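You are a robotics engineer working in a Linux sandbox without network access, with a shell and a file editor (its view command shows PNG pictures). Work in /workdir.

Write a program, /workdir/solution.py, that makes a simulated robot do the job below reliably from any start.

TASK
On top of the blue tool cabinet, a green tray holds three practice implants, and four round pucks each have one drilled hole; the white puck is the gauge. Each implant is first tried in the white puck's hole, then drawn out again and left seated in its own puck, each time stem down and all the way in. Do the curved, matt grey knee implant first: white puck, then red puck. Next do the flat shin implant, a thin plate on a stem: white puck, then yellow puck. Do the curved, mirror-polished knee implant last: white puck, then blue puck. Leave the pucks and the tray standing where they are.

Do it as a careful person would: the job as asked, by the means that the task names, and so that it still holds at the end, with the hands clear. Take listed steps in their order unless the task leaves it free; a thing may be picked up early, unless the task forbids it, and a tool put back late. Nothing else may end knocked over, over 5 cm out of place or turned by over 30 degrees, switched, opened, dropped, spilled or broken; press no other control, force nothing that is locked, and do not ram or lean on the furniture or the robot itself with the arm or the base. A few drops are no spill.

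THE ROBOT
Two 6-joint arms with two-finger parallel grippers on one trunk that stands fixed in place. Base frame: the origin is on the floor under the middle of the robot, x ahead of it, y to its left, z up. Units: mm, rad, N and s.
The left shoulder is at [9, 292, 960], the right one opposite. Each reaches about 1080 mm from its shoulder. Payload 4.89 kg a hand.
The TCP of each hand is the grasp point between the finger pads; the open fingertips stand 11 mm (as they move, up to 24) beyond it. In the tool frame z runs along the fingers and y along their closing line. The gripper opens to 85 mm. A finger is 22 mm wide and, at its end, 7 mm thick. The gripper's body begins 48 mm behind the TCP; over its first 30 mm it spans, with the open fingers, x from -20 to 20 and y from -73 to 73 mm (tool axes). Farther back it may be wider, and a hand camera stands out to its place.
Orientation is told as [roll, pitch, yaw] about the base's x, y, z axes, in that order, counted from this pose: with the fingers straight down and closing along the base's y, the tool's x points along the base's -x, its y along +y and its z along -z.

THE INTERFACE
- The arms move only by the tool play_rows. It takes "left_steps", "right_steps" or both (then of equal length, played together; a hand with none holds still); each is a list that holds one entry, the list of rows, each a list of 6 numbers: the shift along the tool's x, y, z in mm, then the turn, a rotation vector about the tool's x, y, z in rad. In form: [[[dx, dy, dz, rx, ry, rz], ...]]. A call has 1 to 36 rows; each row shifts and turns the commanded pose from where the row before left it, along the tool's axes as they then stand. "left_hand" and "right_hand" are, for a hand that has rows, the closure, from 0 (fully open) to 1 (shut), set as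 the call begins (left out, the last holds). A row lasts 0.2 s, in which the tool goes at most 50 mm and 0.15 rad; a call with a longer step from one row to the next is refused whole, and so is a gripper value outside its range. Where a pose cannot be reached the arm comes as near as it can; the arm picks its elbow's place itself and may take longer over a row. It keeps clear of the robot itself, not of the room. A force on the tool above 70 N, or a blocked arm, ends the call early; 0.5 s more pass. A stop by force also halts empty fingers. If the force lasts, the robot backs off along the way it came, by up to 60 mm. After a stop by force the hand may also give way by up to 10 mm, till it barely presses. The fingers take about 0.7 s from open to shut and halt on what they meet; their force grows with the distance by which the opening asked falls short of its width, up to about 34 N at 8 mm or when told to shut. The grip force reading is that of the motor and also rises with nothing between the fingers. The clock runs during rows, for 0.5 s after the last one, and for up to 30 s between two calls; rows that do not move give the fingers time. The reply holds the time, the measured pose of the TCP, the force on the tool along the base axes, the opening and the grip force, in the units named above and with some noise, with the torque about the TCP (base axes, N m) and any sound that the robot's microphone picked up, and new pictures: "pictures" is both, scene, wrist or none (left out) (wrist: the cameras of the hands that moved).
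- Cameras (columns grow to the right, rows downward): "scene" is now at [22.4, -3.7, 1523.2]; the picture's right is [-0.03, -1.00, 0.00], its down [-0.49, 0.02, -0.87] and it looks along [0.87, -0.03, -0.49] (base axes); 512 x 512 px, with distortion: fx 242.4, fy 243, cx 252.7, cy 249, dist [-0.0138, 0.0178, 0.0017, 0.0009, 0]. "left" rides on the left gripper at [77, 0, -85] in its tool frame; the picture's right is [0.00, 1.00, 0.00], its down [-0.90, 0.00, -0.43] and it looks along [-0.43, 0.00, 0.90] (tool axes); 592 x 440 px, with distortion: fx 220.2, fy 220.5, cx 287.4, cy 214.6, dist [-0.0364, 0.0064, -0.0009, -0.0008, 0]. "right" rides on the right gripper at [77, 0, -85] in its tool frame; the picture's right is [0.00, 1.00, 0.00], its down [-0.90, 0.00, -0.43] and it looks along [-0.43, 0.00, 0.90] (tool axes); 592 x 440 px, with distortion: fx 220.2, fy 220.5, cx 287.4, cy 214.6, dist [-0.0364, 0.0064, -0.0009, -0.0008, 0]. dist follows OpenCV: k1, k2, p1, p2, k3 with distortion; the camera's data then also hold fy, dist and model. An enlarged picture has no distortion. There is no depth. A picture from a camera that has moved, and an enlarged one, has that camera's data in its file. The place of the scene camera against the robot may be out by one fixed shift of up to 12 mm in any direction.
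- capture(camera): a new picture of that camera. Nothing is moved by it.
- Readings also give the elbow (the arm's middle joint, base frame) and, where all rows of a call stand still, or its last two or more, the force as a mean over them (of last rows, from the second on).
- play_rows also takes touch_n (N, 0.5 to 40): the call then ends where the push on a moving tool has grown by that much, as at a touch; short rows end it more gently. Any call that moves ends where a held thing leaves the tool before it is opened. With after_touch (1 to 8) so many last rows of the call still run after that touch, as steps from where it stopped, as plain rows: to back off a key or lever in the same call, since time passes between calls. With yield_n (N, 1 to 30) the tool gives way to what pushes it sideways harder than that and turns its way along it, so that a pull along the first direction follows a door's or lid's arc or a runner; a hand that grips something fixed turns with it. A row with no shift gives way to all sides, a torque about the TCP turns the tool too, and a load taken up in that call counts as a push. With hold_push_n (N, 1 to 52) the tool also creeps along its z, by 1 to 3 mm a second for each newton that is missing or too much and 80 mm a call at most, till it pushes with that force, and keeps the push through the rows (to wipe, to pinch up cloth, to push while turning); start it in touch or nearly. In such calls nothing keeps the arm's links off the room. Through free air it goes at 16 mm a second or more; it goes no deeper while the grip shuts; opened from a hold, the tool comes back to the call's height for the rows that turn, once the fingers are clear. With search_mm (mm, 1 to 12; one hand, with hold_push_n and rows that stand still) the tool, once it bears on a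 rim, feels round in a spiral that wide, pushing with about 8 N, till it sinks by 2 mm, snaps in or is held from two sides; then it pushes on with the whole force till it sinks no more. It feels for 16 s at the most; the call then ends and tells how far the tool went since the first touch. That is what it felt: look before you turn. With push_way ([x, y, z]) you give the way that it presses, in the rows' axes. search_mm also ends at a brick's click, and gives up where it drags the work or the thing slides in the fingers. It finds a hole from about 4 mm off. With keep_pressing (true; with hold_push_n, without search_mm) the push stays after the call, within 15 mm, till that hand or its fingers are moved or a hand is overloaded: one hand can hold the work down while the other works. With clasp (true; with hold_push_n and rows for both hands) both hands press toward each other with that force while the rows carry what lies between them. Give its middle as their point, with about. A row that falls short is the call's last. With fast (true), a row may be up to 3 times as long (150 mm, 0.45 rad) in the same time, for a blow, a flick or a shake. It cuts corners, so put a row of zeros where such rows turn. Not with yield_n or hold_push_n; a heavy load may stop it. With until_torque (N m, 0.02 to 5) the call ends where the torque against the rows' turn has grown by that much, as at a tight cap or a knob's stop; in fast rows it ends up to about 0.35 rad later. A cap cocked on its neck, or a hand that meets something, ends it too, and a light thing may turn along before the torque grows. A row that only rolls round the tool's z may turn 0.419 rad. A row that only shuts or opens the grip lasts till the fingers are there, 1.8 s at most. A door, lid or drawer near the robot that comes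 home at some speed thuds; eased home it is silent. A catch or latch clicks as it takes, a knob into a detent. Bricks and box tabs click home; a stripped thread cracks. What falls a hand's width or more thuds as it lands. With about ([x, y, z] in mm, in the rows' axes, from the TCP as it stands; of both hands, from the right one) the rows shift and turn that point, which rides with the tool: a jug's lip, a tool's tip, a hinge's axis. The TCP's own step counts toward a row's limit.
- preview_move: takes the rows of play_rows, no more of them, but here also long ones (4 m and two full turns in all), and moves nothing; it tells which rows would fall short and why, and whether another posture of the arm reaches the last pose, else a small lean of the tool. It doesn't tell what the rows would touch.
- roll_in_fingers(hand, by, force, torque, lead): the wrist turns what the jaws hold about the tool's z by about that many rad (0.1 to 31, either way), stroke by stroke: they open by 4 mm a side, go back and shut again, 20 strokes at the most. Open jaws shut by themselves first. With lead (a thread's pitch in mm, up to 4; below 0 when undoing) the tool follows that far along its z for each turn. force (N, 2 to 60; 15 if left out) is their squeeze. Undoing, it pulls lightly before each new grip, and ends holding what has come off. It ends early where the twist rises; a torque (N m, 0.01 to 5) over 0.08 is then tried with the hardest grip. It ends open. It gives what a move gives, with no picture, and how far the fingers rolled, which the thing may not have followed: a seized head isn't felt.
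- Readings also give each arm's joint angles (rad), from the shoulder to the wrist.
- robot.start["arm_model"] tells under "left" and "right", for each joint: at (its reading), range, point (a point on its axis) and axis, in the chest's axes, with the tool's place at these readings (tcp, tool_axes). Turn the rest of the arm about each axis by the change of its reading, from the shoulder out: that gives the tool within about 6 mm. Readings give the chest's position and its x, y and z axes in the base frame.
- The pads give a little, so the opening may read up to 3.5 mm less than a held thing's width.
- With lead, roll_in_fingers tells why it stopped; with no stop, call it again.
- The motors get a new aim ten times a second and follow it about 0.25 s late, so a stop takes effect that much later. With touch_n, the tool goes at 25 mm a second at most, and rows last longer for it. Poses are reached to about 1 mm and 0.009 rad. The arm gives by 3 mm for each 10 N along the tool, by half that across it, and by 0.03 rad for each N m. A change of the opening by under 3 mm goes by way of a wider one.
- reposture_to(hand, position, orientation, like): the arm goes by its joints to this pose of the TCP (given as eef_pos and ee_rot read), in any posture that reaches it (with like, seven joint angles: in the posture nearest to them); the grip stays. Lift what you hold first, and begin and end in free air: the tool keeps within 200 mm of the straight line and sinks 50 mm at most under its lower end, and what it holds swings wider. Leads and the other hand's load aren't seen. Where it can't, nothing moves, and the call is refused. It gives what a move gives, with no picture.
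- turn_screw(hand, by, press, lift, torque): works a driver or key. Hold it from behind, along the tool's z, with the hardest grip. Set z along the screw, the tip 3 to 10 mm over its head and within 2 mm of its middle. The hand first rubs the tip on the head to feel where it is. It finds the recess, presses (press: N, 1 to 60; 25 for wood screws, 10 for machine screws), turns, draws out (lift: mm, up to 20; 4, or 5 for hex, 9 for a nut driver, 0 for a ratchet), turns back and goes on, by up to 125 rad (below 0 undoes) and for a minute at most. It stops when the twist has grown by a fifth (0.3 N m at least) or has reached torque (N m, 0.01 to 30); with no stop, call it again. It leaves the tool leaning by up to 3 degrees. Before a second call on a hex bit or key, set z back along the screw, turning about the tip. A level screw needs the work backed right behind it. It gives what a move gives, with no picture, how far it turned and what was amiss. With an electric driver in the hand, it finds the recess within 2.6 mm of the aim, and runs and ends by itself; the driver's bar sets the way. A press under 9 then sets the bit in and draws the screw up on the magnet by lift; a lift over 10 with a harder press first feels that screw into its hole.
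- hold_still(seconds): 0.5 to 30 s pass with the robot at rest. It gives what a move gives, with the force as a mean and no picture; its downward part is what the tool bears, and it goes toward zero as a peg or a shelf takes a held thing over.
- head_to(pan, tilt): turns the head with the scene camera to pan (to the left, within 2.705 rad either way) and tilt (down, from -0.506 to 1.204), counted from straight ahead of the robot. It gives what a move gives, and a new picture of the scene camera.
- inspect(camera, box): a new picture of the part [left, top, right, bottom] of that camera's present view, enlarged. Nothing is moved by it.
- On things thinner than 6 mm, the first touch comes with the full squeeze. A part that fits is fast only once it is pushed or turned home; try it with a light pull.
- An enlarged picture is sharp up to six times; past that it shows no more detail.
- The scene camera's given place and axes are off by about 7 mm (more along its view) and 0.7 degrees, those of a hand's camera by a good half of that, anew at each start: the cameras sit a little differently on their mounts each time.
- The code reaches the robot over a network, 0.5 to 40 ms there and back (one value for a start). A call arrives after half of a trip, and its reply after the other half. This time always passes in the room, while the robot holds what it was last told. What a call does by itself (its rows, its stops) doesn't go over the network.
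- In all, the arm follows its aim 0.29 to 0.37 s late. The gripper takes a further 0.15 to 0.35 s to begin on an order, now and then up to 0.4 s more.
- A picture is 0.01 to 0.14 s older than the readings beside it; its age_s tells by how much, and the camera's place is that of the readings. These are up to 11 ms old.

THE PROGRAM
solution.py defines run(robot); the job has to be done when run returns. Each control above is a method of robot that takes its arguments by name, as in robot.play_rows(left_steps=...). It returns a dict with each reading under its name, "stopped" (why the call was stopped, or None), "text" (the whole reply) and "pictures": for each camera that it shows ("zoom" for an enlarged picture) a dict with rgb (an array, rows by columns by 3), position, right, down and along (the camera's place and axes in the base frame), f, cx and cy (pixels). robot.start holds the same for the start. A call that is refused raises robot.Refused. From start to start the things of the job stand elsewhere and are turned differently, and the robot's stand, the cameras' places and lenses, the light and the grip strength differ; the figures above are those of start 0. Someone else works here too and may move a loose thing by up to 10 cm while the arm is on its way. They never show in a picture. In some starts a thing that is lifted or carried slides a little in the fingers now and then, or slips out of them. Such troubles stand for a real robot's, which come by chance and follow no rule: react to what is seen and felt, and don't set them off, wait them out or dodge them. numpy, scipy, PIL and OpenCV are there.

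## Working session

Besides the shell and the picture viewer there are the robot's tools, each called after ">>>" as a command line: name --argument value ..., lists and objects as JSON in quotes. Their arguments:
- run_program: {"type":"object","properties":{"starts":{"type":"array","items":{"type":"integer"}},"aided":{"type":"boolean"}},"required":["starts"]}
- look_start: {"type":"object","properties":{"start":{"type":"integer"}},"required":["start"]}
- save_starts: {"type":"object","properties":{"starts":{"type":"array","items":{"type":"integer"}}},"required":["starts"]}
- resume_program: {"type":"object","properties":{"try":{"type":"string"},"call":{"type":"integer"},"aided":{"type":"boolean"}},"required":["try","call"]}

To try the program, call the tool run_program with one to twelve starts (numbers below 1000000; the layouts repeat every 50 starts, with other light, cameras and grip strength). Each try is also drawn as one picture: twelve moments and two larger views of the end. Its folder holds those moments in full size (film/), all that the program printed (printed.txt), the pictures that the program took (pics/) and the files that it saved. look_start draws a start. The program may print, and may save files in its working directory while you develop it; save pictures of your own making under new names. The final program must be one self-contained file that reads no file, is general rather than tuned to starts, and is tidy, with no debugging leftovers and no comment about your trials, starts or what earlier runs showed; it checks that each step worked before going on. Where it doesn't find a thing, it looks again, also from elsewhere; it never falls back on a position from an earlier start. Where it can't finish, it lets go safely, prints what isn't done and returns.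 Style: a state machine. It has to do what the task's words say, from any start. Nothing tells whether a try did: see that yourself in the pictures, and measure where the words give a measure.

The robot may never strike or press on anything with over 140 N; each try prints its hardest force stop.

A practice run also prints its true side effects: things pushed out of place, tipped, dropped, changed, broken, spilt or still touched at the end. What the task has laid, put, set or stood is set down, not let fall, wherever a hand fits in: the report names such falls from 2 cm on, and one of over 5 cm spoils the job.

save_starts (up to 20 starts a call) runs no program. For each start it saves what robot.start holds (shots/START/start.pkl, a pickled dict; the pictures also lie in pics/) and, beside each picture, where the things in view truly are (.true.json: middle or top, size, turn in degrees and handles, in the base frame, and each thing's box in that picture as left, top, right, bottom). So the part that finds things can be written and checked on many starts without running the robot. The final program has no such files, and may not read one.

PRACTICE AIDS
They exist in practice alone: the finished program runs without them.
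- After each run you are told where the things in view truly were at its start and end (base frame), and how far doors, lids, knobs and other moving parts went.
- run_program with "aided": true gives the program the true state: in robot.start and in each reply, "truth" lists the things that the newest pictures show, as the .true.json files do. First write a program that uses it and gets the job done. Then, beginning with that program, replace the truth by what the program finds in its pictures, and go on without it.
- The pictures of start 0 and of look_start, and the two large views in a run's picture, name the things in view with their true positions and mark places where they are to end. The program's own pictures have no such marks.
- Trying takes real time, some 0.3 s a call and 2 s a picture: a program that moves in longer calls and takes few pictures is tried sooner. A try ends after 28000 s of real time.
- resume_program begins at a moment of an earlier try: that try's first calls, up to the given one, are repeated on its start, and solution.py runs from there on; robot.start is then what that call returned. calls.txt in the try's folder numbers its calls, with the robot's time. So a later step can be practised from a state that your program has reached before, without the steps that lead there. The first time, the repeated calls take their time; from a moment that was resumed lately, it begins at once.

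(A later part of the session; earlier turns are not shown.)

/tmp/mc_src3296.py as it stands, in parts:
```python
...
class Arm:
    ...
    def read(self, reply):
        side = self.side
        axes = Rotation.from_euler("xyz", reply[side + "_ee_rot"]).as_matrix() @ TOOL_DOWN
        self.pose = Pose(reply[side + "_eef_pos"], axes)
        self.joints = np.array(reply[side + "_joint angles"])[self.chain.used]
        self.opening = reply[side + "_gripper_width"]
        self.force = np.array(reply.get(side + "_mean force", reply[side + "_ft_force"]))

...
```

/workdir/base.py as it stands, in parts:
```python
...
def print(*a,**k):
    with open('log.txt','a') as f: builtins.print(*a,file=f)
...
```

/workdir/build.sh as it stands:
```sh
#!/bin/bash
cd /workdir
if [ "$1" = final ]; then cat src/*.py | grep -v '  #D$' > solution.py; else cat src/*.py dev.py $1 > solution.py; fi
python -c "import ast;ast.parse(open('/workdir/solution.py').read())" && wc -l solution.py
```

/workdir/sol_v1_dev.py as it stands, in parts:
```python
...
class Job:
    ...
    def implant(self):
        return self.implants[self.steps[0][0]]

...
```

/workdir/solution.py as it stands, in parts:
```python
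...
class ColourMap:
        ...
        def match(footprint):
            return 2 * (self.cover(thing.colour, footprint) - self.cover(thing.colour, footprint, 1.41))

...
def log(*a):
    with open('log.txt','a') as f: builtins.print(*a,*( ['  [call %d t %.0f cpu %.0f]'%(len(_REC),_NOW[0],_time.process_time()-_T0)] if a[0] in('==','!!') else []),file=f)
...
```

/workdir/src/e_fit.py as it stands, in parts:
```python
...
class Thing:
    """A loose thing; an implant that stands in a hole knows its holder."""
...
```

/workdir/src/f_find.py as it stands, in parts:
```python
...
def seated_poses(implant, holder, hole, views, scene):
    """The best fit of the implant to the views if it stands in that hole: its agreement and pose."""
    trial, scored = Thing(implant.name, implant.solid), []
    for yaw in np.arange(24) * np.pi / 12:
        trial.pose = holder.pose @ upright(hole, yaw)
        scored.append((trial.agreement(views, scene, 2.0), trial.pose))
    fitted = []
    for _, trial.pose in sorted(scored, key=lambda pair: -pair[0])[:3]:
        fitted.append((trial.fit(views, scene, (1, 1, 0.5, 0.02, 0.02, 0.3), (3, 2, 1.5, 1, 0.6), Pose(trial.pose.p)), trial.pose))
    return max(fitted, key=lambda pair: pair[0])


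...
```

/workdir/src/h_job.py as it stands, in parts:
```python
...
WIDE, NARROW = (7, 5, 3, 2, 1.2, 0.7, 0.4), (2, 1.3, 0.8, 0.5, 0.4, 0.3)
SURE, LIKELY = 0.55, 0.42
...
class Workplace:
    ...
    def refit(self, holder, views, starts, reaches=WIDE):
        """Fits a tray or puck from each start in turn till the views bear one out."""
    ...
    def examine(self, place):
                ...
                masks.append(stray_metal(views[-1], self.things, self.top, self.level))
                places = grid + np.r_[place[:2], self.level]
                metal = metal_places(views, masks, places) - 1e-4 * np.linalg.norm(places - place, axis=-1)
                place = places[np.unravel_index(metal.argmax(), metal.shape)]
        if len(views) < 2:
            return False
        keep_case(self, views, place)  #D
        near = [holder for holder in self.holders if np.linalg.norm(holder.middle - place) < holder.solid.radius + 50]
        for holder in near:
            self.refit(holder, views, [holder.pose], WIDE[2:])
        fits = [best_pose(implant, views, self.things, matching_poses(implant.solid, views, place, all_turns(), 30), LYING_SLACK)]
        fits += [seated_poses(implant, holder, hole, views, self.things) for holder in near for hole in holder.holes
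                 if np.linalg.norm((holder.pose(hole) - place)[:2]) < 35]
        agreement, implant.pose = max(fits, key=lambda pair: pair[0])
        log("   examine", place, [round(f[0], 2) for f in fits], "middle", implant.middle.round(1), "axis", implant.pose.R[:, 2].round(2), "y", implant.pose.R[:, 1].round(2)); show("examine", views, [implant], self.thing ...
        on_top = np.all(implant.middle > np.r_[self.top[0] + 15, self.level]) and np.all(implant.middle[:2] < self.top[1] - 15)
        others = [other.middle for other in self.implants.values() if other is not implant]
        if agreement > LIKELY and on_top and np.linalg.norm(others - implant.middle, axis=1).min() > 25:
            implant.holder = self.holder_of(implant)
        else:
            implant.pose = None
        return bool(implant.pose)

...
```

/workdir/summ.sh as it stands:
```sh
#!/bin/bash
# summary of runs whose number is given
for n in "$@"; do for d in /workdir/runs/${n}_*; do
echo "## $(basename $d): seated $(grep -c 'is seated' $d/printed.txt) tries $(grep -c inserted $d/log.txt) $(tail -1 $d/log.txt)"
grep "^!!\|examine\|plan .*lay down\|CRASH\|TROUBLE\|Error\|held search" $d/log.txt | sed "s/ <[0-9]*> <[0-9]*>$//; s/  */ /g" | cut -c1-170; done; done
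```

View /workdir/pics/a.png

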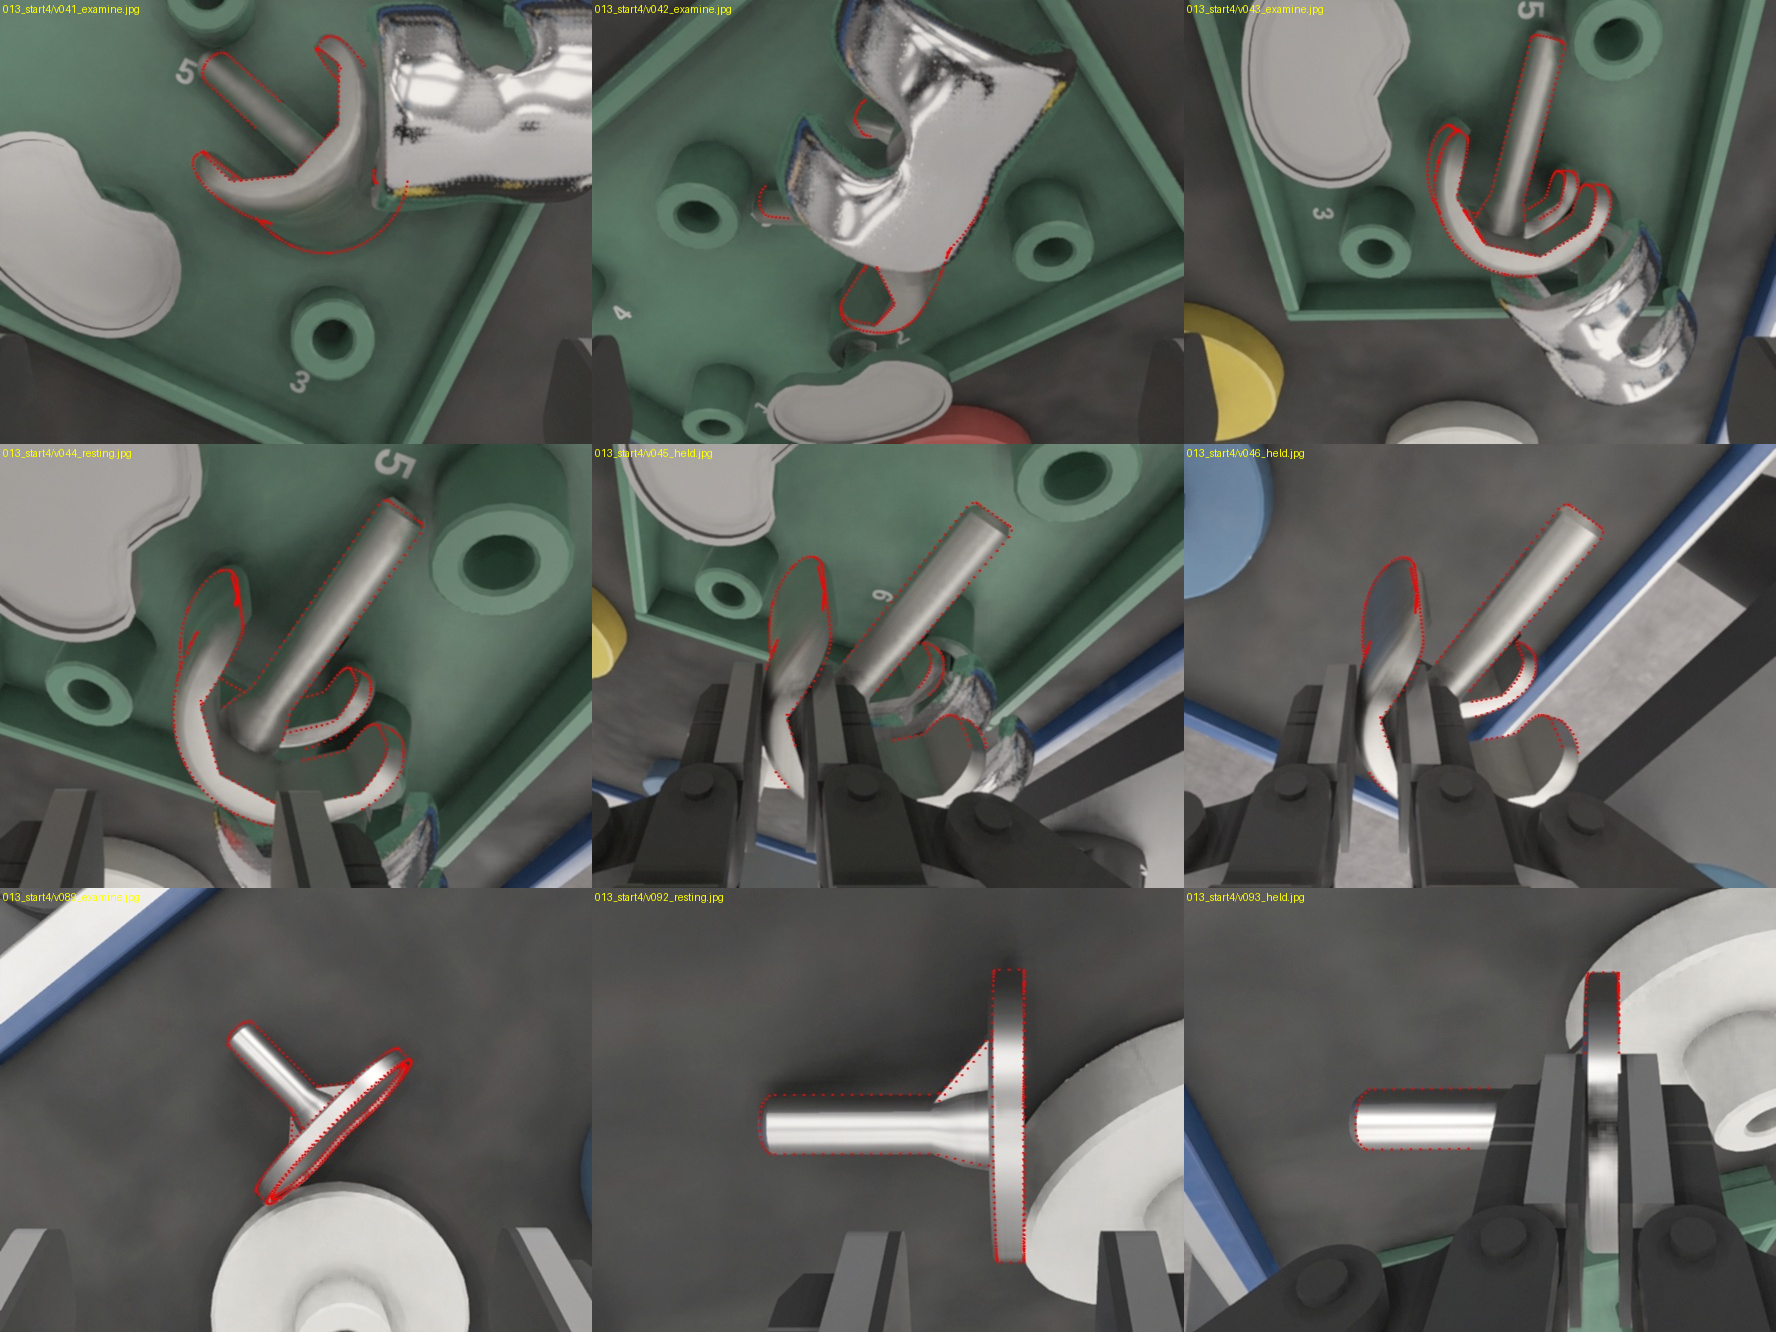

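```bash
cd /workdir; python - <<'E'
p='/workdir/src/h_job.py'; s=open(p).read()
s=s.replace('''        for holder in near:
            self.refit(holder, views, [holder.pose], WIDE[2:])
''','''        for holder in near:
            self.refit(holder, views, [holder.pose], WIDE[2:])
        for other in self.implants.values():
            if other.holder and np.linalg.norm(other.middle - place) < 100:
                hole = min(other.holder.holes, key=lambda hole: np.linalg.norm(other.holder.pose(hole) - other.pose.p))
                agreement, pose = seated_poses(other, other.holder, hole, views, self.things)
                other.pose = pose if agreement > max(LIKELY, other.agreement(views, self.things)) else other.pose
''')
open(p,'w').write(s)
p='/workdir/src/f_find.py'; s=open(p).read()
s=s.replace('''    trial, scored = Thing(implant.name, implant.solid), []
''','''    trial, scored, scene = Thing(implant.name, implant.solid), [], [thing for thing in scene if thing is not implant]
''')
open(p,'w').write(s)
E
./build.sh
```

```text
1655 solution.py
```

>>> run_program --starts '[0,7,8,9,10,11,12,13,14,15]'

```text
start 0: the program ran to its end; ended at 743 s after 347 calls; force stops 0; side effects: none; picture: runs/014_start0/film.png
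truly, at the start (base frame, mm): matt knee implant middle [639.0, -185.0, 1007.0], turned 90.0 degrees; white puck socket top [589.0, 188.0, 980.0], turned -174.0 degrees; red puck socket top [881.0, -120.0, 980.0], turned 90.0 degrees; flat shin implant middle [725.0, -100.0, 994.0], turned 90.0 degrees; yellow puck socket top [871.0, 80.0, 980.0], turned 90.0 degrees; polished knee implant middle [639.0, -15.0, 1007.0], turned 90.0 degrees; blue puck socket top [764.0, 267.0, 980.0], turned -153.0 degrees; socket tray middle [681.0, -100.0, 977.0], turned 90.0 degrees; carrier puck middle [589.0, 188.0, 983.0], turned -174.0 degrees
truly, at the end (base frame, mm): matt knee implant middle [881.0, -119.0, 1019.0], turned 110.0 degrees; white puck socket top [588.0, 188.0, 980.0], turned -174.0 degrees; red puck socket top [881.0, -120.0, 980.0], turned 90.0 degrees; flat shin implant middle [870.0, 78.0, 1006.0], turned -28.0 degrees; yellow puck socket top [871.0, 80.0, 980.0], turned 90.0 degrees; polished knee implant middle [765.0, 267.0, 1019.0], turned 81.0 degrees; blue puck socket top [764.0, 267.0, 980.0], turned -153.0 degrees; big spanner middle [480.0, -540.0, 885.0], turned -178.0 degrees
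truly, parts that move: top tool cabinet drawer slides from 0 (shut) to 375 (open) mm: 0 at the start, 0 to 0 on the way, 0 at the end; second tool cabinet drawer slides from 0 (shut) to 375 (open) mm: 0 at the start, 0 to 0 on the way, 0 at the end; third tool cabinet drawer slides from 0 (shut) to 375 (open) mm: 0 at the start, 0 to 0 on the way, 0 at the end; socket switch turns from -7 (shut) to 7 (open) degrees: -7 at the start, -7 to -7 on the way, -7 at the end; second socket switch turns from -7 (shut) to 7 (open) degrees: 7 at the start, 7 to 7 on the way, 7 at the end
carry: the matt knee has left the fingers
The matt knee is seated in the white puck.
The matt knee is seated in the red puck.
carry: the shin has left the fingers
lay_down: the shin has left the fingers
lay_down: the shin has left the fingers
The shin is seated in the white puck.
The shin is seated in the yellow puck.
The polished knee is seated in the white puck.
The polished knee is seated in the blue puck.

start 7: the program ran to its end; ended at 312 s after 167 calls; force stops 0; side effects: none; picture: runs/014_start7/film.png
truly, at the start (base frame, mm): matt knee implant middle [578.0, -311.0, 1007.0], turned 90.0 degrees; white puck socket top [627.0, 11.0, 980.0], turned 120.0 degrees; red puck socket top [778.0, -269.0, 980.0], turned -168.0 degrees; flat shin implant middle [664.0, -226.0, 994.0], turned 90.0 degrees; yellow puck socket top [798.0, -115.0, 980.0], turned 51.0 degrees; polished knee implant middle [578.0, -141.0, 1007.0], turned 90.0 degrees; blue puck socket top [730.0, 193.0, 980.0], turned -74.0 degrees; carrier puck middle [627.0, 11.0, 983.0], turned 120.0 degrees; socket tray middle [620.0, -226.0, 977.0], turned 90.0 degrees; carrier puck middle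 [730.0, 193.0, 983.0], turned -74.0 degrees; top tool cabinet drawer middle [610.0, -50.0, 863.0], slid to 0.0 (shut 0.0, open 375.0); carrier puck middle [778.0, -269.0, 983.0], turned -168.0 degrees; carrier puck middle [798.0, -115.0, 983.0], turned 51.0 degrees
truly, at the end (base frame, mm): matt knee implant middle [777.0, -268.0, 1019.0], turned 110.0 degrees; white puck socket top [627.0, 12.0, 980.0], turned 120.0 degrees; red puck socket top [778.0, -269.0, 980.0], turned -168.0 degrees; flat shin implant middle [798.0, -116.0, 1006.0], turned 32.0 degrees; yellow puck socket top [797.0, -115.0, 980.0], turned 51.0 degrees; polished knee implant middle [731.0, 193.0, 1019.0], turned 90.0 degrees; blue puck socket top [729.0, 193.0, 980.0], turned -74.0 degrees
truly, parts that move: top tool cabinet drawer slides from 0 (shut) to 375 (open) mm: 0 at the start, 0 to 0 on the way, 0 at the end; second tool cabinet drawer slides from 0 (shut) to 375 (open) mm: 0 at the start, 0 to 0 on the way, 0 at the end; third tool cabinet drawer slides from 0 (shut) to 375 (open) mm: 0 at the start, 0 to 0 on the way, 0 at the end; socket switch turns from -7 (shut) to 7 (open) degrees: -7 at the start, -7 to -7 on the way, -7 at the end; second socket switch turns from -7 (shut) to 7 (open) degrees: 7 at the start, 7 to 7 on the way, 7 at the end
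The matt knee is seated in the white puck.
The matt knee is seated in the red puck.
The shin is seated in the white puck.
The shin is seated in the yellow puck.
The polished knee is seated in the white puck.
The polished knee is seated in the blue puck.

start 8: the program ran to its end; ended at 359 s after 217 calls; force stops 0; side effects: none; picture: runs/014_start8/film.png
truly, at the start (base frame, mm): matt knee implant middle [635.0, -235.0, 1007.0], turned 90.0 degrees; white puck socket top [611.0, 154.0, 980.0], turned -141.0 degrees; red puck socket top [877.0, -170.0, 980.0], turned 90.0 degrees; flat shin implant middle [721.0, -150.0, 994.0], turned 90.0 degrees; yellow puck socket top [870.0, 19.0, 980.0], turned -86.0 degrees; polished knee implant middle [635.0, -65.0, 1007.0], turned 90.0 degrees; blue puck socket top [747.0, 241.0, 980.0], turned -97.0 degrees; carrier puck middle [611.0, 154.0, 983.0], turned -141.0 degrees
truly, at the end (base frame, mm): matt knee implant middle [878.0, -169.0, 1019.0], turned 100.0 degrees; white puck socket top [610.0, 154.0, 980.0], turned -141.0 degrees; red puck socket top [877.0, -169.0, 980.0], turned 90.0 degrees; flat shin implant middle [870.0, 17.0, 1006.0], turned 32.0 degrees; yellow puck socket top [869.0, 18.0, 980.0], turned -86.0 degrees; polished knee implant middle [747.0, 240.0, 1019.0], turned 80.0 degrees; blue puck socket top [747.0, 241.0, 980.0], turned -97.0 degrees; big spanner middle [480.0, -590.0, 885.0], turned -178.0 degrees
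truly, parts that move: top tool cabinet drawer slides from 0 (shut) to 375 (open) mm: 0 at the start, 0 to 0 on the way, 0 at the end; second tool cabinet drawer slides from 0 (shut) to 375 (open) mm: 0 at the start, 0 to 0 on the way, 0 at the end; third tool cabinet drawer slides from 0 (shut) to 375 (open) mm: 0 at the start, 0 to 0 on the way, 0 at the end
The matt knee is seated in the white puck.
The matt knee is seated in the red puck.
The shin is seated in the white puck.
The shin is seated in the yellow puck.
The polished knee is seated in the white puck.
The polished knee is seated in the blue puck.

start 9: the program ran to its end; ended at 522 s after 234 calls; force stops 0; side effects: none; picture: runs/014_start9/film.png
truly, at the start (base frame, mm): matt knee implant middle [528.0, -228.0, 1007.0], turned 90.0 degrees; white puck socket top [494.0, 157.0, 980.0], turned -168.0 degrees; red puck socket top [814.0, -130.0, 980.0], turned -81.0 degrees; flat shin implant middle [614.0, -143.0, 994.0], turned 90.0 degrees; yellow puck socket top [781.0, 44.0, 980.0], turned 105.0 degrees; polished knee implant middle [528.0, -58.0, 1007.0], turned 90.0 degrees; blue puck socket top [691.0, 233.0, 980.0], turned 117.0 degrees; socket tray middle [570.0, -143.0, 977.0], turned 90.0 degrees; carrier puck middle [494.0, 157.0, 983.0], turned -168.0 degrees; carrier puck middle [814.0, -130.0, 983.0], turned -81.0 degrees; top tool cabinet drawer middle [560.0, -50.0, 863.0], slid to 0.0 (shut 0.0, open 375.0)
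truly, at the end (base frame, mm): matt knee implant middle [814.0, -130.0, 1019.0], turned -170.0 degrees; white puck socket top [492.0, 157.0, 980.0], turned -168.0 degrees; red puck socket top [814.0, -130.0, 980.0], turned -81.0 degrees; flat shin implant middle [782.0, 43.0, 1006.0], turned 31.0 degrees; yellow puck socket top [781.0, 44.0, 980.0], turned 105.0 degrees; polished knee implant middle [692.0, 232.0, 1019.0], turned 80.0 degrees; blue puck socket top [690.0, 233.0, 980.0], turned 117.0 degrees; big spanner middle [430.0, -640.0, 885.0], turned -178.0 degrees
truly, parts that move: top tool cabinet drawer slides from 0 (shut) to 375 (open) mm: 0 at the start, 0 to 0 on the way, 0 at the end; second tool cabinet drawer slides from 0 (shut) to 375 (open) mm: 0 at the start, 0 to 0 on the way, 0 at the end; third tool cabinet drawer slides from 0 (shut) to 375 (open) mm: 0 at the start, 0 to 0 on the way, 0 at the end; socket switch turns from -7 (shut) to 7 (open) degrees: -7 at the start, -7 to -7 on the way, -7 at the end; second socket switch turns from -7 (shut) to 7 (open) degrees: 7 at the start, 7 to 7 on the way, 7 at the end
The matt knee is seated in the white puck.
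carry: the matt knee has left the fingers
lay_down: the matt knee has left the fingers
The matt knee is seated in the red puck.
The shin is seated in the white puck.
lift: the shin has left the fingers
The shin is seated in the yellow puck.
The polished knee is seated in the white puck.
The polished knee is seated in the blue puck.

start 10: the program ran to its end; ended at 295 s after 171 calls; force stops 0; side effects: none; picture: runs/014_start10/film.png
truly, at the start (base frame, mm): matt knee implant middle [578.0, -271.0, 1007.0], turned 90.0 degrees; white puck socket top [635.0, 90.0, 980.0], turned 81.0 degrees; red puck socket top [848.0, -183.0, 980.0], turned 31.0 degrees; flat shin implant middle [664.0, -186.0, 994.0], turned 90.0 degrees; yellow puck socket top [819.0, -50.0, 980.0], turned 11.0 degrees; polished knee implant middle [578.0, -101.0, 1007.0], turned 90.0 degrees; blue puck socket top [713.0, 220.0, 980.0], turned -89.0 degrees; socket tray middle [620.0, -186.0, 977.0], turned 90.0 degrees; carrier puck middle [635.0, 90.0, 983.0], turned 81.0 degrees; carrier puck middle [848.0, -183.0, 983.0], turned 31.0 degrees
truly, at the end (base frame, mm): matt knee implant middle [850.0, -182.0, 1019.0], turned 120.0 degrees; white puck socket top [635.0, 90.0, 980.0], turned 81.0 degrees; red puck socket top [848.0, -183.0, 980.0], turned 30.0 degrees; flat shin implant middle [819.0, -52.0, 1006.0], turned 41.0 degrees; yellow puck socket top [818.0, -50.0, 980.0], turned 11.0 degrees; polished knee implant middle [713.0, 220.0, 1019.0], turned 90.0 degrees; blue puck socket top [713.0, 220.0, 980.0], turned -89.0 degrees; big spanner middle [480.0, -590.0, 885.0], turned -178.0 degrees
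truly, parts that move: top tool cabinet drawer slides from 0 (shut) to 375 (open) mm: 0 at the start, 0 to 0 on the way, 0 at the end; second tool cabinet drawer slides from 0 (shut) to 375 (open) mm: 0 at the start, 0 to 0 on the way, 0 at the end; third tool cabinet drawer slides from 0 (shut) to 375 (open) mm: 0 at the start, 0 to 0 on the way, 0 at the end; socket switch turns from -7 (shut) to 7 (open) degrees: -7 at the start, -7 to -7 on the way, -7 at the end; second socket switch turns from -7 (shut) to 7 (open) degrees: 7 at the start, 7 to 7 on the way, 7 at the end
The matt knee is seated in the white puck.
The matt knee is seated in the red puck.
The shin is seated in the white puck.
The shin is seated in the yellow puck.
The polished knee is seated in the white puck.
The polished knee is seated in the blue puck.

start 11: the program ran to its end; ended at 325 s after 183 calls; force stops 0; side effects: none; picture: runs/014_start11/film.png
truly, at the start (base frame, mm): matt knee implant middle [598.0, -285.0, 1007.0], turned 90.0 degrees; white puck socket top [609.0, 90.0, 980.0], turned 139.0 degrees; red puck socket top [852.0, -255.0, 980.0], turned -28.0 degrees; flat shin implant middle [684.0, -200.0, 994.0], turned 90.0 degrees; yellow puck socket top [811.0, -36.0, 980.0], turned 132.0 degrees; polished knee implant middle [598.0, -115.0, 1007.0], turned 90.0 degrees; blue puck socket top [790.0, 180.0, 980.0], turned 90.0 degrees; carrier puck middle [609.0, 90.0, 983.0], turned 139.0 degrees; socket tray middle [640.0, -200.0, 977.0], turned 90.0 degrees; carrier puck middle [790.0, 180.0, 983.0], turned 90.0 degrees; top tool cabinet drawer middle [660.0, -50.0, 863.0], slid to 0.0 (shut 0.0, open 375.0); carrier puck middle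 [852.0, -255.0, 983.0], turned -28.0 degrees; carrier puck middle [811.0, -36.0, 983.0], turned 132.0 degrees
truly, at the end (base frame, mm): matt knee implant middle [854.0, -254.0, 1019.0], turned 110.0 degrees; white puck socket top [609.0, 90.0, 980.0], turned 139.0 degrees; red puck socket top [852.0, -255.0, 980.0], turned -28.0 degrees; flat shin implant middle [811.0, -38.0, 1006.0], turned 42.0 degrees; yellow puck socket top [811.0, -36.0, 980.0], turned 132.0 degrees; polished knee implant middle [792.0, 180.0, 1019.0], turned 90.0 degrees; blue puck socket top [790.0, 180.0, 980.0], turned 90.0 degrees
truly, parts that move: top tool cabinet drawer slides from 0 (shut) to 375 (open) mm: 0 at the start, 0 to 0 on the way, 0 at the end; second tool cabinet drawer slides from 0 (shut) to 375 (open) mm: 0 at the start, 0 to 0 on the way, 0 at the end; third tool cabinet drawer slides from 0 (shut) to 375 (open) mm: 0 at the start, 0 to 0 on the way, 0 at the end; socket switch turns from -7 (shut) to 7 (open) degrees: -7 at the start, -7 to -7 on the way, -7 at the end; second socket switch turns from -7 (shut) to 7 (open) degrees: 7 at the start, 7 to 7 on the way, 7 at the end
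The matt knee is seated in the white puck.
The matt knee is seated in the red puck.
The shin is seated in the white puck.
The shin is seated in the yellow puck.
The polished knee is seated in the white puck.
The polished knee is seated in the blue puck.

start 12: the program ran to its end; ended at 381 s after 255 calls; force stops 0; side effects: none; picture: runs/014_start12/film.png
truly, at the start (base frame, mm): matt knee implant middle [528.0, -267.0, 1007.0], turned 90.0 degrees; white puck socket top [578.0, 88.0, 980.0], turned 175.0 degrees; red puck socket top [778.0, -226.0, 980.0], turned -14.0 degrees; flat shin implant middle [614.0, -182.0, 994.0], turned 90.0 degrees; yellow puck socket top [773.0, -33.0, 980.0], turned -23.0 degrees; polished knee implant middle [528.0, -97.0, 1007.0], turned 90.0 degrees; blue puck socket top [711.0, 145.0, 980.0], turned 101.0 degrees; carrier puck middle [578.0, 88.0, 983.0], turned 175.0 degrees; socket tray middle [570.0, -182.0, 977.0], turned 90.0 degrees; carrier puck middle [711.0, 145.0, 983.0], turned 101.0 degrees; top tool cabinet drawer middle [560.0, 0.0, 863.0], slid to 0.0 (shut 0.0, open 375.0); carrier puck middle [773.0, -33.0, 983.0], turned -23.0 degrees; carrier puck middle [778.0, -226.0, 983.0], turned -14.0 degrees; socket switch middle [886.0, -385.0, 1217.0], turned to -7.0 degrees (shut -7.0, open 7.0); second socket switch middle [886.0, -415.0, 1217.0], turned to 7.0 degrees (shut -7.0, open 7.0); big spanner middle [430.0, -590.0, 885.0], turned -178.0 degrees
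truly, at the end (base frame, mm): matt knee implant middle [780.0, -225.0, 1019.0], turned 120.0 degrees; white puck socket top [576.0, 89.0, 980.0], turned 175.0 degrees; red puck socket top [778.0, -226.0, 980.0], turned -14.0 degrees; flat shin implant middle [773.0, -33.0, 1006.0], turned 41.0 degrees; yellow puck socket top [773.0, -32.0, 980.0], turned -24.0 degrees; polished knee implant middle [711.0, 146.0, 1019.0], turned 79.0 degrees; blue puck socket top [711.0, 146.0, 980.0], turned 101.0 degrees; big spanner middle [430.0, -590.0, 885.0], turned -178.0 degrees
truly, parts that move: top tool cabinet drawer slides from 0 (shut) to 375 (open) mm: 0 at the start, 0 to 0 on the way, 0 at the end; socket switch turns from -7 (shut) to 7 (open) degrees: -7 at the start, -7 to -7 on the way, -7 at the end; second socket switch turns from -7 (shut) to 7 (open) degrees: 7 at the start, 7 to 7 on the way, 7 at the end; second tool cabinet drawer slides from 0 (shut) to 375 (open) mm: 0 at the start, 0 to 0 on the way, 0 at the end; third tool cabinet drawer slides from 0 (shut) to 375 (open) mm: 0 at the start, 0 to 0 on the way, 0 at the end
The matt knee is seated in the white puck.
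The matt knee is seated in the red puck.
The shin is seated in the white puck.
The shin is seated in the yellow puck.
insert: the stem does not enter the white puck
The polished knee is seated in the white puck.
The polished knee is seated in the blue puck.

start 13: the program ran to its end; ended at 312 s after 188 calls; force stops 0; side effects: none; picture: runs/014_start13/film.png
truly, at the start (base frame, mm): matt knee implant middle [548.0, -235.0, 1007.0], turned 90.0 degrees; white puck socket top [591.0, 125.0, 980.0], turned -107.0 degrees; red puck socket top [798.0, -140.0, 980.0], turned 121.0 degrees; flat shin implant middle [634.0, -150.0, 994.0], turned 90.0 degrees; yellow puck socket top [762.0, 37.0, 980.0], turned -44.0 degrees; polished knee implant middle [548.0, -65.0, 1007.0], turned 90.0 degrees; blue puck socket top [665.0, 258.0, 980.0], turned -72.0 degrees; socket tray middle [590.0, -150.0, 977.0], turned 90.0 degrees; carrier puck middle [591.0, 125.0, 983.0], turned -107.0 degrees; carrier puck middle [665.0, 258.0, 983.0], turned -72.0 degrees; carrier puck middle [798.0, -140.0, 983.0], turned 121.0 degrees; top tool cabinet drawer middle [610.0, 0.0, 863.0], slid to 0.0 (shut 0.0, open 375.0); carrier puck middle [762.0, 37.0, 983.0], turned -44.0 degrees
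truly, at the end (base frame, mm): matt knee implant middle [799.0, -140.0, 1019.0], turned 120.0 degrees; white puck socket top [589.0, 123.0, 980.0], turned -107.0 degrees; red puck socket top [798.0, -140.0, 980.0], turned 121.0 degrees; flat shin implant middle [762.0, 37.0, 1006.0], turned 139.0 degrees; yellow puck socket top [762.0, 37.0, 980.0], turned -44.0 degrees; polished knee implant middle [665.0, 258.0, 1019.0], turned 80.0 degrees; blue puck socket top [665.0, 258.0, 980.0], turned -72.0 degrees; big spanner middle [480.0, -590.0, 885.0], turned -178.0 degrees
truly, parts that move: top tool cabinet drawer slides from 0 (shut) to 375 (open) mm: 0 at the start, 0 to 0 on the way, 0 at the end; second tool cabinet drawer slides from 0 (shut) to 375 (open) mm: 0 at the start, 0 to 0 on the way, 0 at the end; third tool cabinet drawer slides from 0 (shut) to 375 (open) mm: 0 at the start, 0 to 0 on the way, 0 at the end; socket switch turns from -7 (shut) to 7 (open) degrees: -7 at the start, -7 to -7 on the way, -7 at the end; second socket switch turns from -7 (shut) to 7 (open) degrees: 7 at the start, 7 to 7 on the way, 7 at the end
The matt knee is seated in the white puck.
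The matt knee is seated in the red puck.
The shin is seated in the white puck.
The shin is seated in the yellow puck.
The polished knee is seated in the white puck.
The polished knee is seated in the blue puck.

start 14: the program ran to its end; ended at 317 s after 192 calls; force stops 0; side effects: none; picture: runs/014_start14/film.png
truly, at the start (base frame, mm): matt knee implant middle [595.0, -285.0, 1007.0], turned 90.0 degrees; white puck socket top [594.0, 109.0, 980.0], turned -59.0 degrees; red puck socket top [837.0, -220.0, 980.0], turned 90.0 degrees; flat shin implant middle [681.0, -200.0, 994.0], turned 90.0 degrees; yellow puck socket top [823.0, -32.0, 980.0], turned 24.0 degrees; polished knee implant middle [595.0, -115.0, 1007.0], turned 90.0 degrees; blue puck socket top [794.0, 137.0, 980.0], turned -94.0 degrees; socket tray middle [637.0, -200.0, 977.0], turned 90.0 degrees; carrier puck middle [594.0, 109.0, 983.0], turned -59.0 degrees
truly, at the end (base frame, mm): matt knee implant middle [837.0, -221.0, 1019.0], turned 100.0 degrees; white puck socket top [594.0, 109.0, 980.0], turned -59.0 degrees; red puck socket top [837.0, -220.0, 980.0], turned 90.0 degrees; flat shin implant middle [823.0, -33.0, 1006.0], turned 31.0 degrees; yellow puck socket top [823.0, -32.0, 980.0], turned 23.0 degrees; polished knee implant middle [794.0, 137.0, 1019.0], turned 80.0 degrees; blue puck socket top [794.0, 137.0, 980.0], turned -94.0 degrees; big spanner middle [430.0, -640.0, 885.0], turned -178.0 degrees
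truly, parts that move: top tool cabinet drawer slides from 0 (shut) to 375 (open) mm: 0 at the start, 0 to 0 on the way, 0 at the end; second tool cabinet drawer slides from 0 (shut) to 375 (open) mm: 0 at the start, 0 to 0 on the way, 0 at the end; third tool cabinet drawer slides from 0 (shut) to 375 (open) mm: 0 at the start, 0 to 0 on the way, 0 at the end; socket switch turns from -7 (shut) to 7 (open) degrees: -7 at the start, -7 to -7 on the way, -7 at the end; second socket switch turns from -7 (shut) to 7 (open) degrees: 7 at the start, 7 to 7 on the way, 7 at the end
The matt knee is seated in the white puck.
The matt knee is seated in the red puck.
The shin is seated in the white puck.
The shin is seated in the yellow puck.
The polished knee is seated in the white puck.
The polished knee is seated in the blue puck.

start 15: the program ran to its end; ended at 360 s after 210 calls; force stops 0; side effects: none; picture: runs/014_start15/film.png
truly, at the start (base frame, mm): matt knee implant middle [564.0, -235.0, 1007.0], turned 90.0 degrees; white puck socket top [586.0, 130.0, 980.0], turned 90.0 degrees; red puck socket top [799.0, -195.0, 980.0], turned 112.0 degrees; flat shin implant middle [650.0, -150.0, 994.0], turned 90.0 degrees; yellow puck socket top [796.0, 30.0, 980.0], turned 90.0 degrees; polished knee implant middle [564.0, -65.0, 1007.0], turned 90.0 degrees; blue puck socket top [772.0, 157.0, 980.0], turned 88.0 degrees; socket tray middle [606.0, -150.0, 977.0], turned 90.0 degrees; carrier puck middle [586.0, 130.0, 983.0], turned 90.0 degrees; carrier puck middle [799.0, -195.0, 983.0], turned 112.0 degrees; top tool cabinet drawer middle [560.0, 0.0, 863.0], slid to 0.0 (shut 0.0, open 375.0); carrier puck middle [772.0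, 157.0, 983.0], turned 88.0 degrees; socket switch middle [886.0, -385.0, 1217.0], turned to -7.0 degrees (shut -7.0, open 7.0); carrier puck middle [796.0, 30.0, 983.0], turned 90.0 degrees
truly, at the end (base frame, mm): matt knee implant middle [798.0, -196.0, 1019.0], turned 120.0 degrees; white puck socket top [587.0, 129.0, 980.0], turned 90.0 degrees; red puck socket top [799.0, -195.0, 980.0], turned 112.0 degrees; flat shin implant middle [797.0, 29.0, 1006.0], turned 31.0 degrees; yellow puck socket top [796.0, 30.0, 980.0], turned 90.0 degrees; polished knee implant middle [772.0, 156.0, 1019.0], turned 80.0 degrees; blue puck socket top [772.0, 157.0, 980.0], turned 88.0 degrees; big spanner middle [430.0, -590.0, 885.0], turned -178.0 degrees
truly, parts that move: top tool cabinet drawer slides from 0 (shut) to 375 (open) mm: 0 at the start, 0 to 0 on the way, 0 at the end; socket switch turns from -7 (shut) to 7 (open) degrees: -7 at the start, -7 to -7 on the way, -7 at the end; second tool cabinet drawer slides from 0 (shut) to 375 (open) mm: 0 at the start, 0 to 0 on the way, 0 at the end; third tool cabinet drawer slides from 0 (shut) to 375 (open) mm: 0 at the start, 0 to 0 on the way, 0 at the end; second socket switch turns from -7 (shut) to 7 (open) degrees: 7 at the start, 7 to 7 on the way, 7 at the end
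The matt knee is seated in the white puck.
The matt knee is seated in the red puck.
The shin is seated in the white puck.
The shin is seated in the yellow puck.
release: the polished knee is not seen seated in the white puck
The polished knee is seated in the white puck.
The polished knee is seated in the blue puck.
```

```bash
cd /workdir; cp solution.py sol_v3_dev.py
./summ.sh 014; cat > st.py <<'E'
import glob,re,collections,numpy as np,sys
R=collections.defaultdict(list)
for f in sorted(sum([glob.glob(f'runs/{n}_*/log.txt') for n in sys.argv[1:]],[])):
    step=None; out=[]; st=None; n=0
    for l in open(f):
        m=re.match(r"== (\w+) \[\('(.*?)', '(.*?)'\)\]",l)
        if m: st=m[1]; step=m[2]
        m=re.match(r"\s+(resting|held) ([\d.]+)",l)
        if m: R[m[1],st,step].append(float(m[2]))
        m=re.match(r"\s+ident (\w+).*?\[(.*)\]",l)
        if m:
            a=[float(x) for x in re.findall(r"\(([\d.]+), \(",m[2])]; k=2 if m[1]=='matt' else 1; R['ident',m[1],'true'].append(a[k-1]); R['ident',m[1],'false'].append(-a[k])
        m=re.match(r"\s+glitter (\S+) (\S+)",l)
        if m: a,b=sorted(map(float,m.groups())); R['glitter','ratio',''].append(b/a)
        m=re.match(r"\s+inserted (\w+) \[(.*?)\].*probe (\d+)",l)
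        if m and float(m[2].split()[2])<3: out.append(step[0]+m[3])
    print(f[5:16],' '.join(out))
for k in sorted(R): print(*k,len(R[k]),np.percentile(R[k],[0,10,50]).round(2))
E
python st.py 014
```

```text
## 014_start0: seated 6 tries 16 == end   [call 347 t 743 cpu 224]
!! carry the matt knee has left the fingers [call 45 t 116 cpu 42]
 examine [ 631. -216. 1008.72] [0.71, 0.15] middle [ 644.7 -207.2 995.5] axis [-0.82 -0.12 0.56] y [0.48 0.38 0.79] <43>
 held search 0.44 0.52
!! carry the shin has left the fingers [call 133 t 285 cpu 80]
 examine [ 679. -114. 969.72] [0.54] middle [ 677.6 -111.4 994.4] axis [ 0.01 -0.01 -1. ] y [ 0.19 0.98 -0. ] <75>
 plan left lay down [11.8 -3.2 5.8] [-0.83 0.22 0.5 ] 12 36 1.4 way [ 0.87 0.06 -0.5 ]
!! lay_down the shin has left the fingers [call 153 t 357 cpu 122]
 examine [ 679. -114. 969.72] [0.55] middle [ 677.7 -111.5 994.4] axis [ 0.01 0. -1. ] y [0.16 0.99 0. ] <87>
 plan left lay down [11.8 -3.2 5.8] [-0.83 0.22 0.5 ] 12 36 1.4 way [ 0.87 0.09 -0.49]
!! lay_down the shin has left the fingers [call 174 t 435 cpu 160]
 examine [ 679. -117. 969.72] [0.57] middle [ 678.7 -113. 994.1] axis [ 0.01 -0. -1. ] y [0.13 0.99 0. ] <101>
 plan left lay down [11.8 -3.2 5.8] [-0.83 0.22 0.5 ] 12 36 1.4 way [ 0.86 0.11 -0.49]
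 examine [715. 126. 993.72] [0.54] middle [722. 116.3 974.7] axis [0. 0.96 0.27] y [ 1. 0.01 -0.04] <112>
## 014_start10: seated 6 tries 6 == end   [call 171 t 295 cpu 65]
## 014_start11: seated 6 tries 7 == end   [call 183 t 325 cpu 68]
## 014_start12: seated 6 tries 16 == end   [call 255 t 381 cpu 66]
!! insert the stem does not enter the white puck [call 200 t 305 cpu 58]
## 014_start13: seated 6 tries 7 == end   [call 188 t 312 cpu 63]
## 014_start14: seated 6 tries 8 == end   [call 192 t 317 cpu 63]
## 014_start15: seated 6 tries 9 == end   [call 210 t 360 cpu 85]
!! release the polished knee is not seen seated in the white puck [call 165 t 272 cpu 57]
 examine [ 604. 120. 1029.83] [0.72, 0.72] middle [ 589.5 129.6 1018.9] axis [0.07 0.03 1. ] y [-0.5 0.87 0.01] <75>
## 014_start7: seated 6 tries 6 == end   [call 167 t 312 cpu 77]
 held search 0.54 0.58
## 014_start8: seated 6 tries 10 == end   [call 217 t 359 cpu 74]
## 014_start9: seated 6 tries 6 == end   [call 234 t 522 cpu 173]
!! carry the matt knee has left the fingers [call 63 t 135 cpu 44]
 examine [625. 99. 981.56] [0.63] middle [630.3 103. 997.7] axis [ 0.01 -0.52 -0.85] y [1. 0.02 0. ] <42>
 plan left lay down [-1.5 -5.5 10.7] [0.24 0.9 0.37] 12 36 1.0 way [ 0.9 0.03 -0.44]
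!! lay_down the matt knee has left the fingers [call 82 t 216 cpu 101]
 examine [637. 3. 993.56] [0.71] middle [636.6 17. 990.4] axis [ 0.19 -0.98 -0. ] y [ 0. -0. 1.] <55>
!! lift the shin has left the fingers [call 148 t 353 cpu 135]
 examine [ 497.536 154.786 1029.56 ] [0.71, 0.71] middle [ 495.6 157.2 1006.3] axis [ 0. -0.01 1. ] y [0.3 0.95 0. ] <83>
014_start0/ m4 m0 s4 s2 p0 p0
014_start10 m0 m0 s0 s0 p0 p0
014_start11 m0 m0 s0 s1 p0 p0
014_start12 m0 m1 s0 s0 p9 p0
014_start13 m1 m0 s0 s0 p0 p0
014_start14 m0 m0 s1 s0 p1 p0
014_start15 m0 m0 s0 s0 p2 p1
014_start7/ m0 m0 s0 s0 p0 p0
014_start8/ m0 m1 s2 s1 p0 p0
014_start9/ m0 m0 s0 s0 p0 p0
glitter ratio  10 [5.06 5.57 6.17]
held align matt knee 24 [0.74 0.78 0.82]
held align polished knee 26 [0.71 0.71 0.78]
held align shin 26 [0.7  0.71 0.76]
held carry matt knee 20 [0.69 0.78 0.82]
held carry polished knee 21 [0.58 0.66 0.74]
held carry shin 20 [0.66 0.7  0.73]
held lay_down shin 1 [0.82 0.82 0.82]
held lift matt knee 23 [0.52 0.74 0.8 ]
held lift polished knee 20 [0.69 0.76 0.8 ]
held lift shin 24 [0.67 0.69 0.74]
ident matt false 10 [-0.29 -0.26 -0.24]
ident matt true 10 [0.43 0.44 0.54]
ident shin false 10 [-0.29 -0.29 -0.27]
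ident shin true 10 [0.68 0.7  0.74]
resting approach matt knee 23 [0.59 0.65 0.75]
resting approach polished knee 20 [0.7  0.74 0.77]
resting approach shin 25 [0.58 0.64 0.73]
resting release matt knee 20 [0.61 0.72 0.78]
resting release polished knee 20 [0.64 0.7  0.79]
resting release shin 20 [0.61 0.66 0.74]
```

```bash
cd /workdir; d=runs/014_start12; awk '/== lift .*polished knee., .white/{f=1} f' $d/log.txt | grep -v "steer\|^==" | head -32 | cut -c1-165; echo; d=runs/014_start15; grep -B9 "not seen seated" $d/log.txt | cut -c1-165; echo;  d=runs/014_start0; awk '/held search/{f=1} f' $d/log.txt | grep -v "steer\|^==" | head -24 | cut -c1-165; grep -A6 "held search" runs/014_start7/log.txt | grep -v "^==" | cut -c1-165
```

```text
   lifted 60.3 [-0.4  0.1 -1.6]
   held 0.85 tip in tool [31.29 -0.72 63.67] moved [-0.51 -0.03 -0.43] [ 0.007  0.005 -0.017] w 60.3 <61>
   refit white puck [575.84  89.33 960.71] 0.83 <62>
   held 0.72 tip in tool [31.08 -0.72 64.16] moved [-0.2   0.01  0.49] [-0.002  0.002  0.002] w 60.3 <63>
   held 0.71 tip in tool [30.63 -0.61 64.52] moved [-0.45  0.1   0.36] [ 0.001 -0.001 -0.001] w 60.3 <64>
   refit white puck [575.96  89.44 960.62] 0.86 <65>
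   inserted True [ 0.29 -0.08 25.06] [ 0.4 -0.6 -2.3] [-0.004 -0.     0.002] probe 0 <66>
   held 0.71 tip in tool [30.87 -0.35 64.14] moved [ 0.24  0.27 -0.39] [-0.001  0.003  0.002] w 60.3 <67>
   refit white puck [575.91  89.36 960.79] 0.86 <68>
   inserted True [-0.42  0.24 25.44] [-0.6  0.  -0.7] [-0.003  0.003  0.   ] probe 1 <69>
   inserted True [ 1.88  0.54 25.14] [-1.   0.3 -1.8] [-0.003  0.003 -0.002] probe 2 <70>
   inserted True [-0.92  0.14 25.34] [ 1.6  0.2 -1.4] [-0.003  0.003  0.   ] probe 3 <71>
   inserted True [ 3.51  2.51 25.24] [-0.1  0.  -1.9] [-0.002  0.001 -0.002] probe 4 <72>
   inserted True [-2.52 -1.46 25.44] [ 0.1  0.5 -2.8] [-0.003  0.003 -0.002] probe 5 <73>
   inserted True [-1.02  1.74 25.44] [-1.6 -0.2 -1.9] [-0.003  0.003 -0.002] probe 6 <74>
   inserted True [ 0.28 -0.96 25.04] [-0.3 -0.2 -2.9] [-0.003  0.003  0.   ] probe 7 <75>
!! insert the stem does not enter the white puck   [call 200 t 305 cpu 58]
   refit white puck [575.79  89.11 960.87] 0.83 <76>
   held 0.7 tip in tool [31.3  -0.52 63.8 ] moved [ 0.43 -0.17 -0.34] [0.    0.002 0.001] w 60.3 <77>
   held 0.71 tip in tool [31.01 -0.46 64.1 ] moved [-0.28  0.05  0.3 ] [-0.    -0.003 -0.001] w 60.3 <78>
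   refit white puck [575.65  89.11 960.79] 0.86 <79>
   inserted True [ 0.07  0.43 25.  ] [ 0.4  0.3 -2.4] [-0.003  0.002 -0.002] probe 8 <80>
   held 0.72 tip in tool [31.38 -0.51 64.  ] moved [ 0.37 -0.05 -0.1 ] [ 0.     0.005 -0.002] w 60.3 <81>
   refit white puck [575.81  89.19 960.57] 0.86 <82>
   inserted True [ 0.5   0.72 -0.86] [-1.4  0.2 -2.6] [-0.006  0.006  0.002] probe 9
   resting 0.75 [575.87  89.73 979.68] moved [-0.44 -0.17 -0.04] [-0.001  0.008 -0.002] <83>
   plan left direct [ 0.6  0.  71.3] [ 0.43  0.   -0.9 ] 60 84 0.0 way [ 0.36  0.21 -0.91]
   resting 0.76 [575.38  89.21 979.32] moved [-0.5  -0.52 -0.36] [-0.001 -0.002  0.   ] <84>
   gripped False 60.4 [-0.03  0.13  0.21]
   lifted 60.4 [ 0.2  0.6 -3. ]
   held 0.76 tip in tool [30.69 -0.11 64.26] moved [-1.04 -0.21 -0.36] [-0.003 -0.024 -0.003] w 60.4 <85>
   refit blue puck [710.23 145.2  960.31] 0.85 <86>

== insert [('polished knee', 'white')] right   [call 156 t 258 cpu 56]
   steer [ 1.49  0.63 -2.26]
   steer [ 0.29 -0.47 -1.26]
   steer [-0.11 -0.47  0.94]
   steer [ 0.89  0.43 -0.46]
   steer [-0.41  0.43 -0.46]
   inserted True [ 1.49  0.35 -0.34] [ 0.3 -0.7 -1. ] [ 0.02  -0.033 -0.003] probe 2
== release [('polished knee', 'white')] right   [call 162 t 268 cpu 56]
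   resting 0.7 [589.6 131.  979.9] moved [ 1.95  1.04 -0.74] [-0.022  0.047  0.014] <67>
!! release the polished knee is not seen seated in the white puck   [call 165 t 272 cpu 57]

   held search 0.44 0.52
   held 0.52 tip in tool [ 11.47 -53.56  67.52] moved [-1.46 -5.47  3.47] [ 0.24  -0.005  0.172] w 9.1 <47>
   refit white puck [589.14 186.94 960.59] 0.86 <48>
   held 0.69 tip in tool [ 10.62 -56.28  62.41] moved [-0.85 -2.72 -5.12] [ 0.023 -0.019  0.024] w 8.0 <49>
   held 0.76 tip in tool [ 10.37 -56.15  62.32] moved [-0.25  0.13 -0.09] [-0.005 -0.    -0.003] w 8.0 <50>
   refit white puck [589.43 186.83 960.4 ] 0.87 <51>
   inserted True [-0.66 -0.09 24.91] [ 0.7  0.  -1.8] [ 0.     0.003 -0.001] probe 0 <52>
   held 0.74 tip in tool [ 11.13 -56.28  61.59] moved [ 0.77 -0.14 -0.73] [0.002 0.012 0.002] w 8.0 <53>
   refit white puck [589.36 186.82 960.36] 0.87 <54>
   inserted True [-0.32 -0.42 24.63] [-0.6 -0.1 -2.3] [0.003 0.014 0.005] probe 1 <55>
   inserted True [ 1.   -0.28 24.55] [ 0.5  0.7 -3.4] [0.002 0.012 0.004] probe 2 <56>
   inserted True [-2.03 -0.31 24.3 ] [ 0.4 -0.1 -3. ] [0.001 0.011 0.002] probe 3 <57>
   inserted True [ 1.92 -0.51 -1.88] [ 0.1  0.3 -1.9] [0.004 0.016 0.003] probe 4
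   resting 0.75 [589.44 186.78 980.22] moved [-1.84  0.48  1.74] [-0.004 -0.012  0.079] <58>
   plan right direct [ 0.7  0.  71.4] [ 0.56  0.   -0.83] 60 84 0.0 way [ 0.24  0.51 -0.83]
   resting 0.79 [587.92 187.75 980.9 ] moved [-1.52  0.98  0.68] [-0.009  0.001 -0.011] <59>
   gripped False 59.8 [0.02 0.05 0.26]
   lifted 59.8 [ 0.8  0.  -4.1]
   held 0.78 tip in tool [42.5  0.3 59.1] moved [0.07 0.37 0.15] [-0.001 -0.008 -0.002] w 59.8 <60>
   refit red puck [ 880.6  -119.95  960.78] 0.89 <61>
   held 0.91 tip in tool [41.94  0.18 59.34] moved [-0.56 -0.12  0.24] [ 0.002 -0.005  0.003] w 59.8 <62>
   held 0.9 tip in tool [42.6   0.26 59.07] moved [ 0.66  0.08 -0.27] [0.002 0.004 0.001] w 59.8 <63>
   refit red puck [ 880.46 -119.89  960.85] 0.88 <64>
   inserted True [-1.2   0.73  0.15] [ 0.7 -0.6 -2.4] [-0.001 -0.002 -0.008] probe 0
   held search 0.54 0.58
   held 0.58 tip in tool [17.87  0.08 71.38] moved [-12.68  -0.36   7.84] [ 0.002 -0.234  0.005] w 59.9 <77>
   held 0.84 tip in tool [17.13  0.18 73.35] moved [-0.73  0.1   1.97] [-0.    -0.018  0.002] w 59.9 <78>
   refit blue puck [729.05 193.21 960.05] 0.86 <79>
   steer [-1.53  1.51 -0.28]
```

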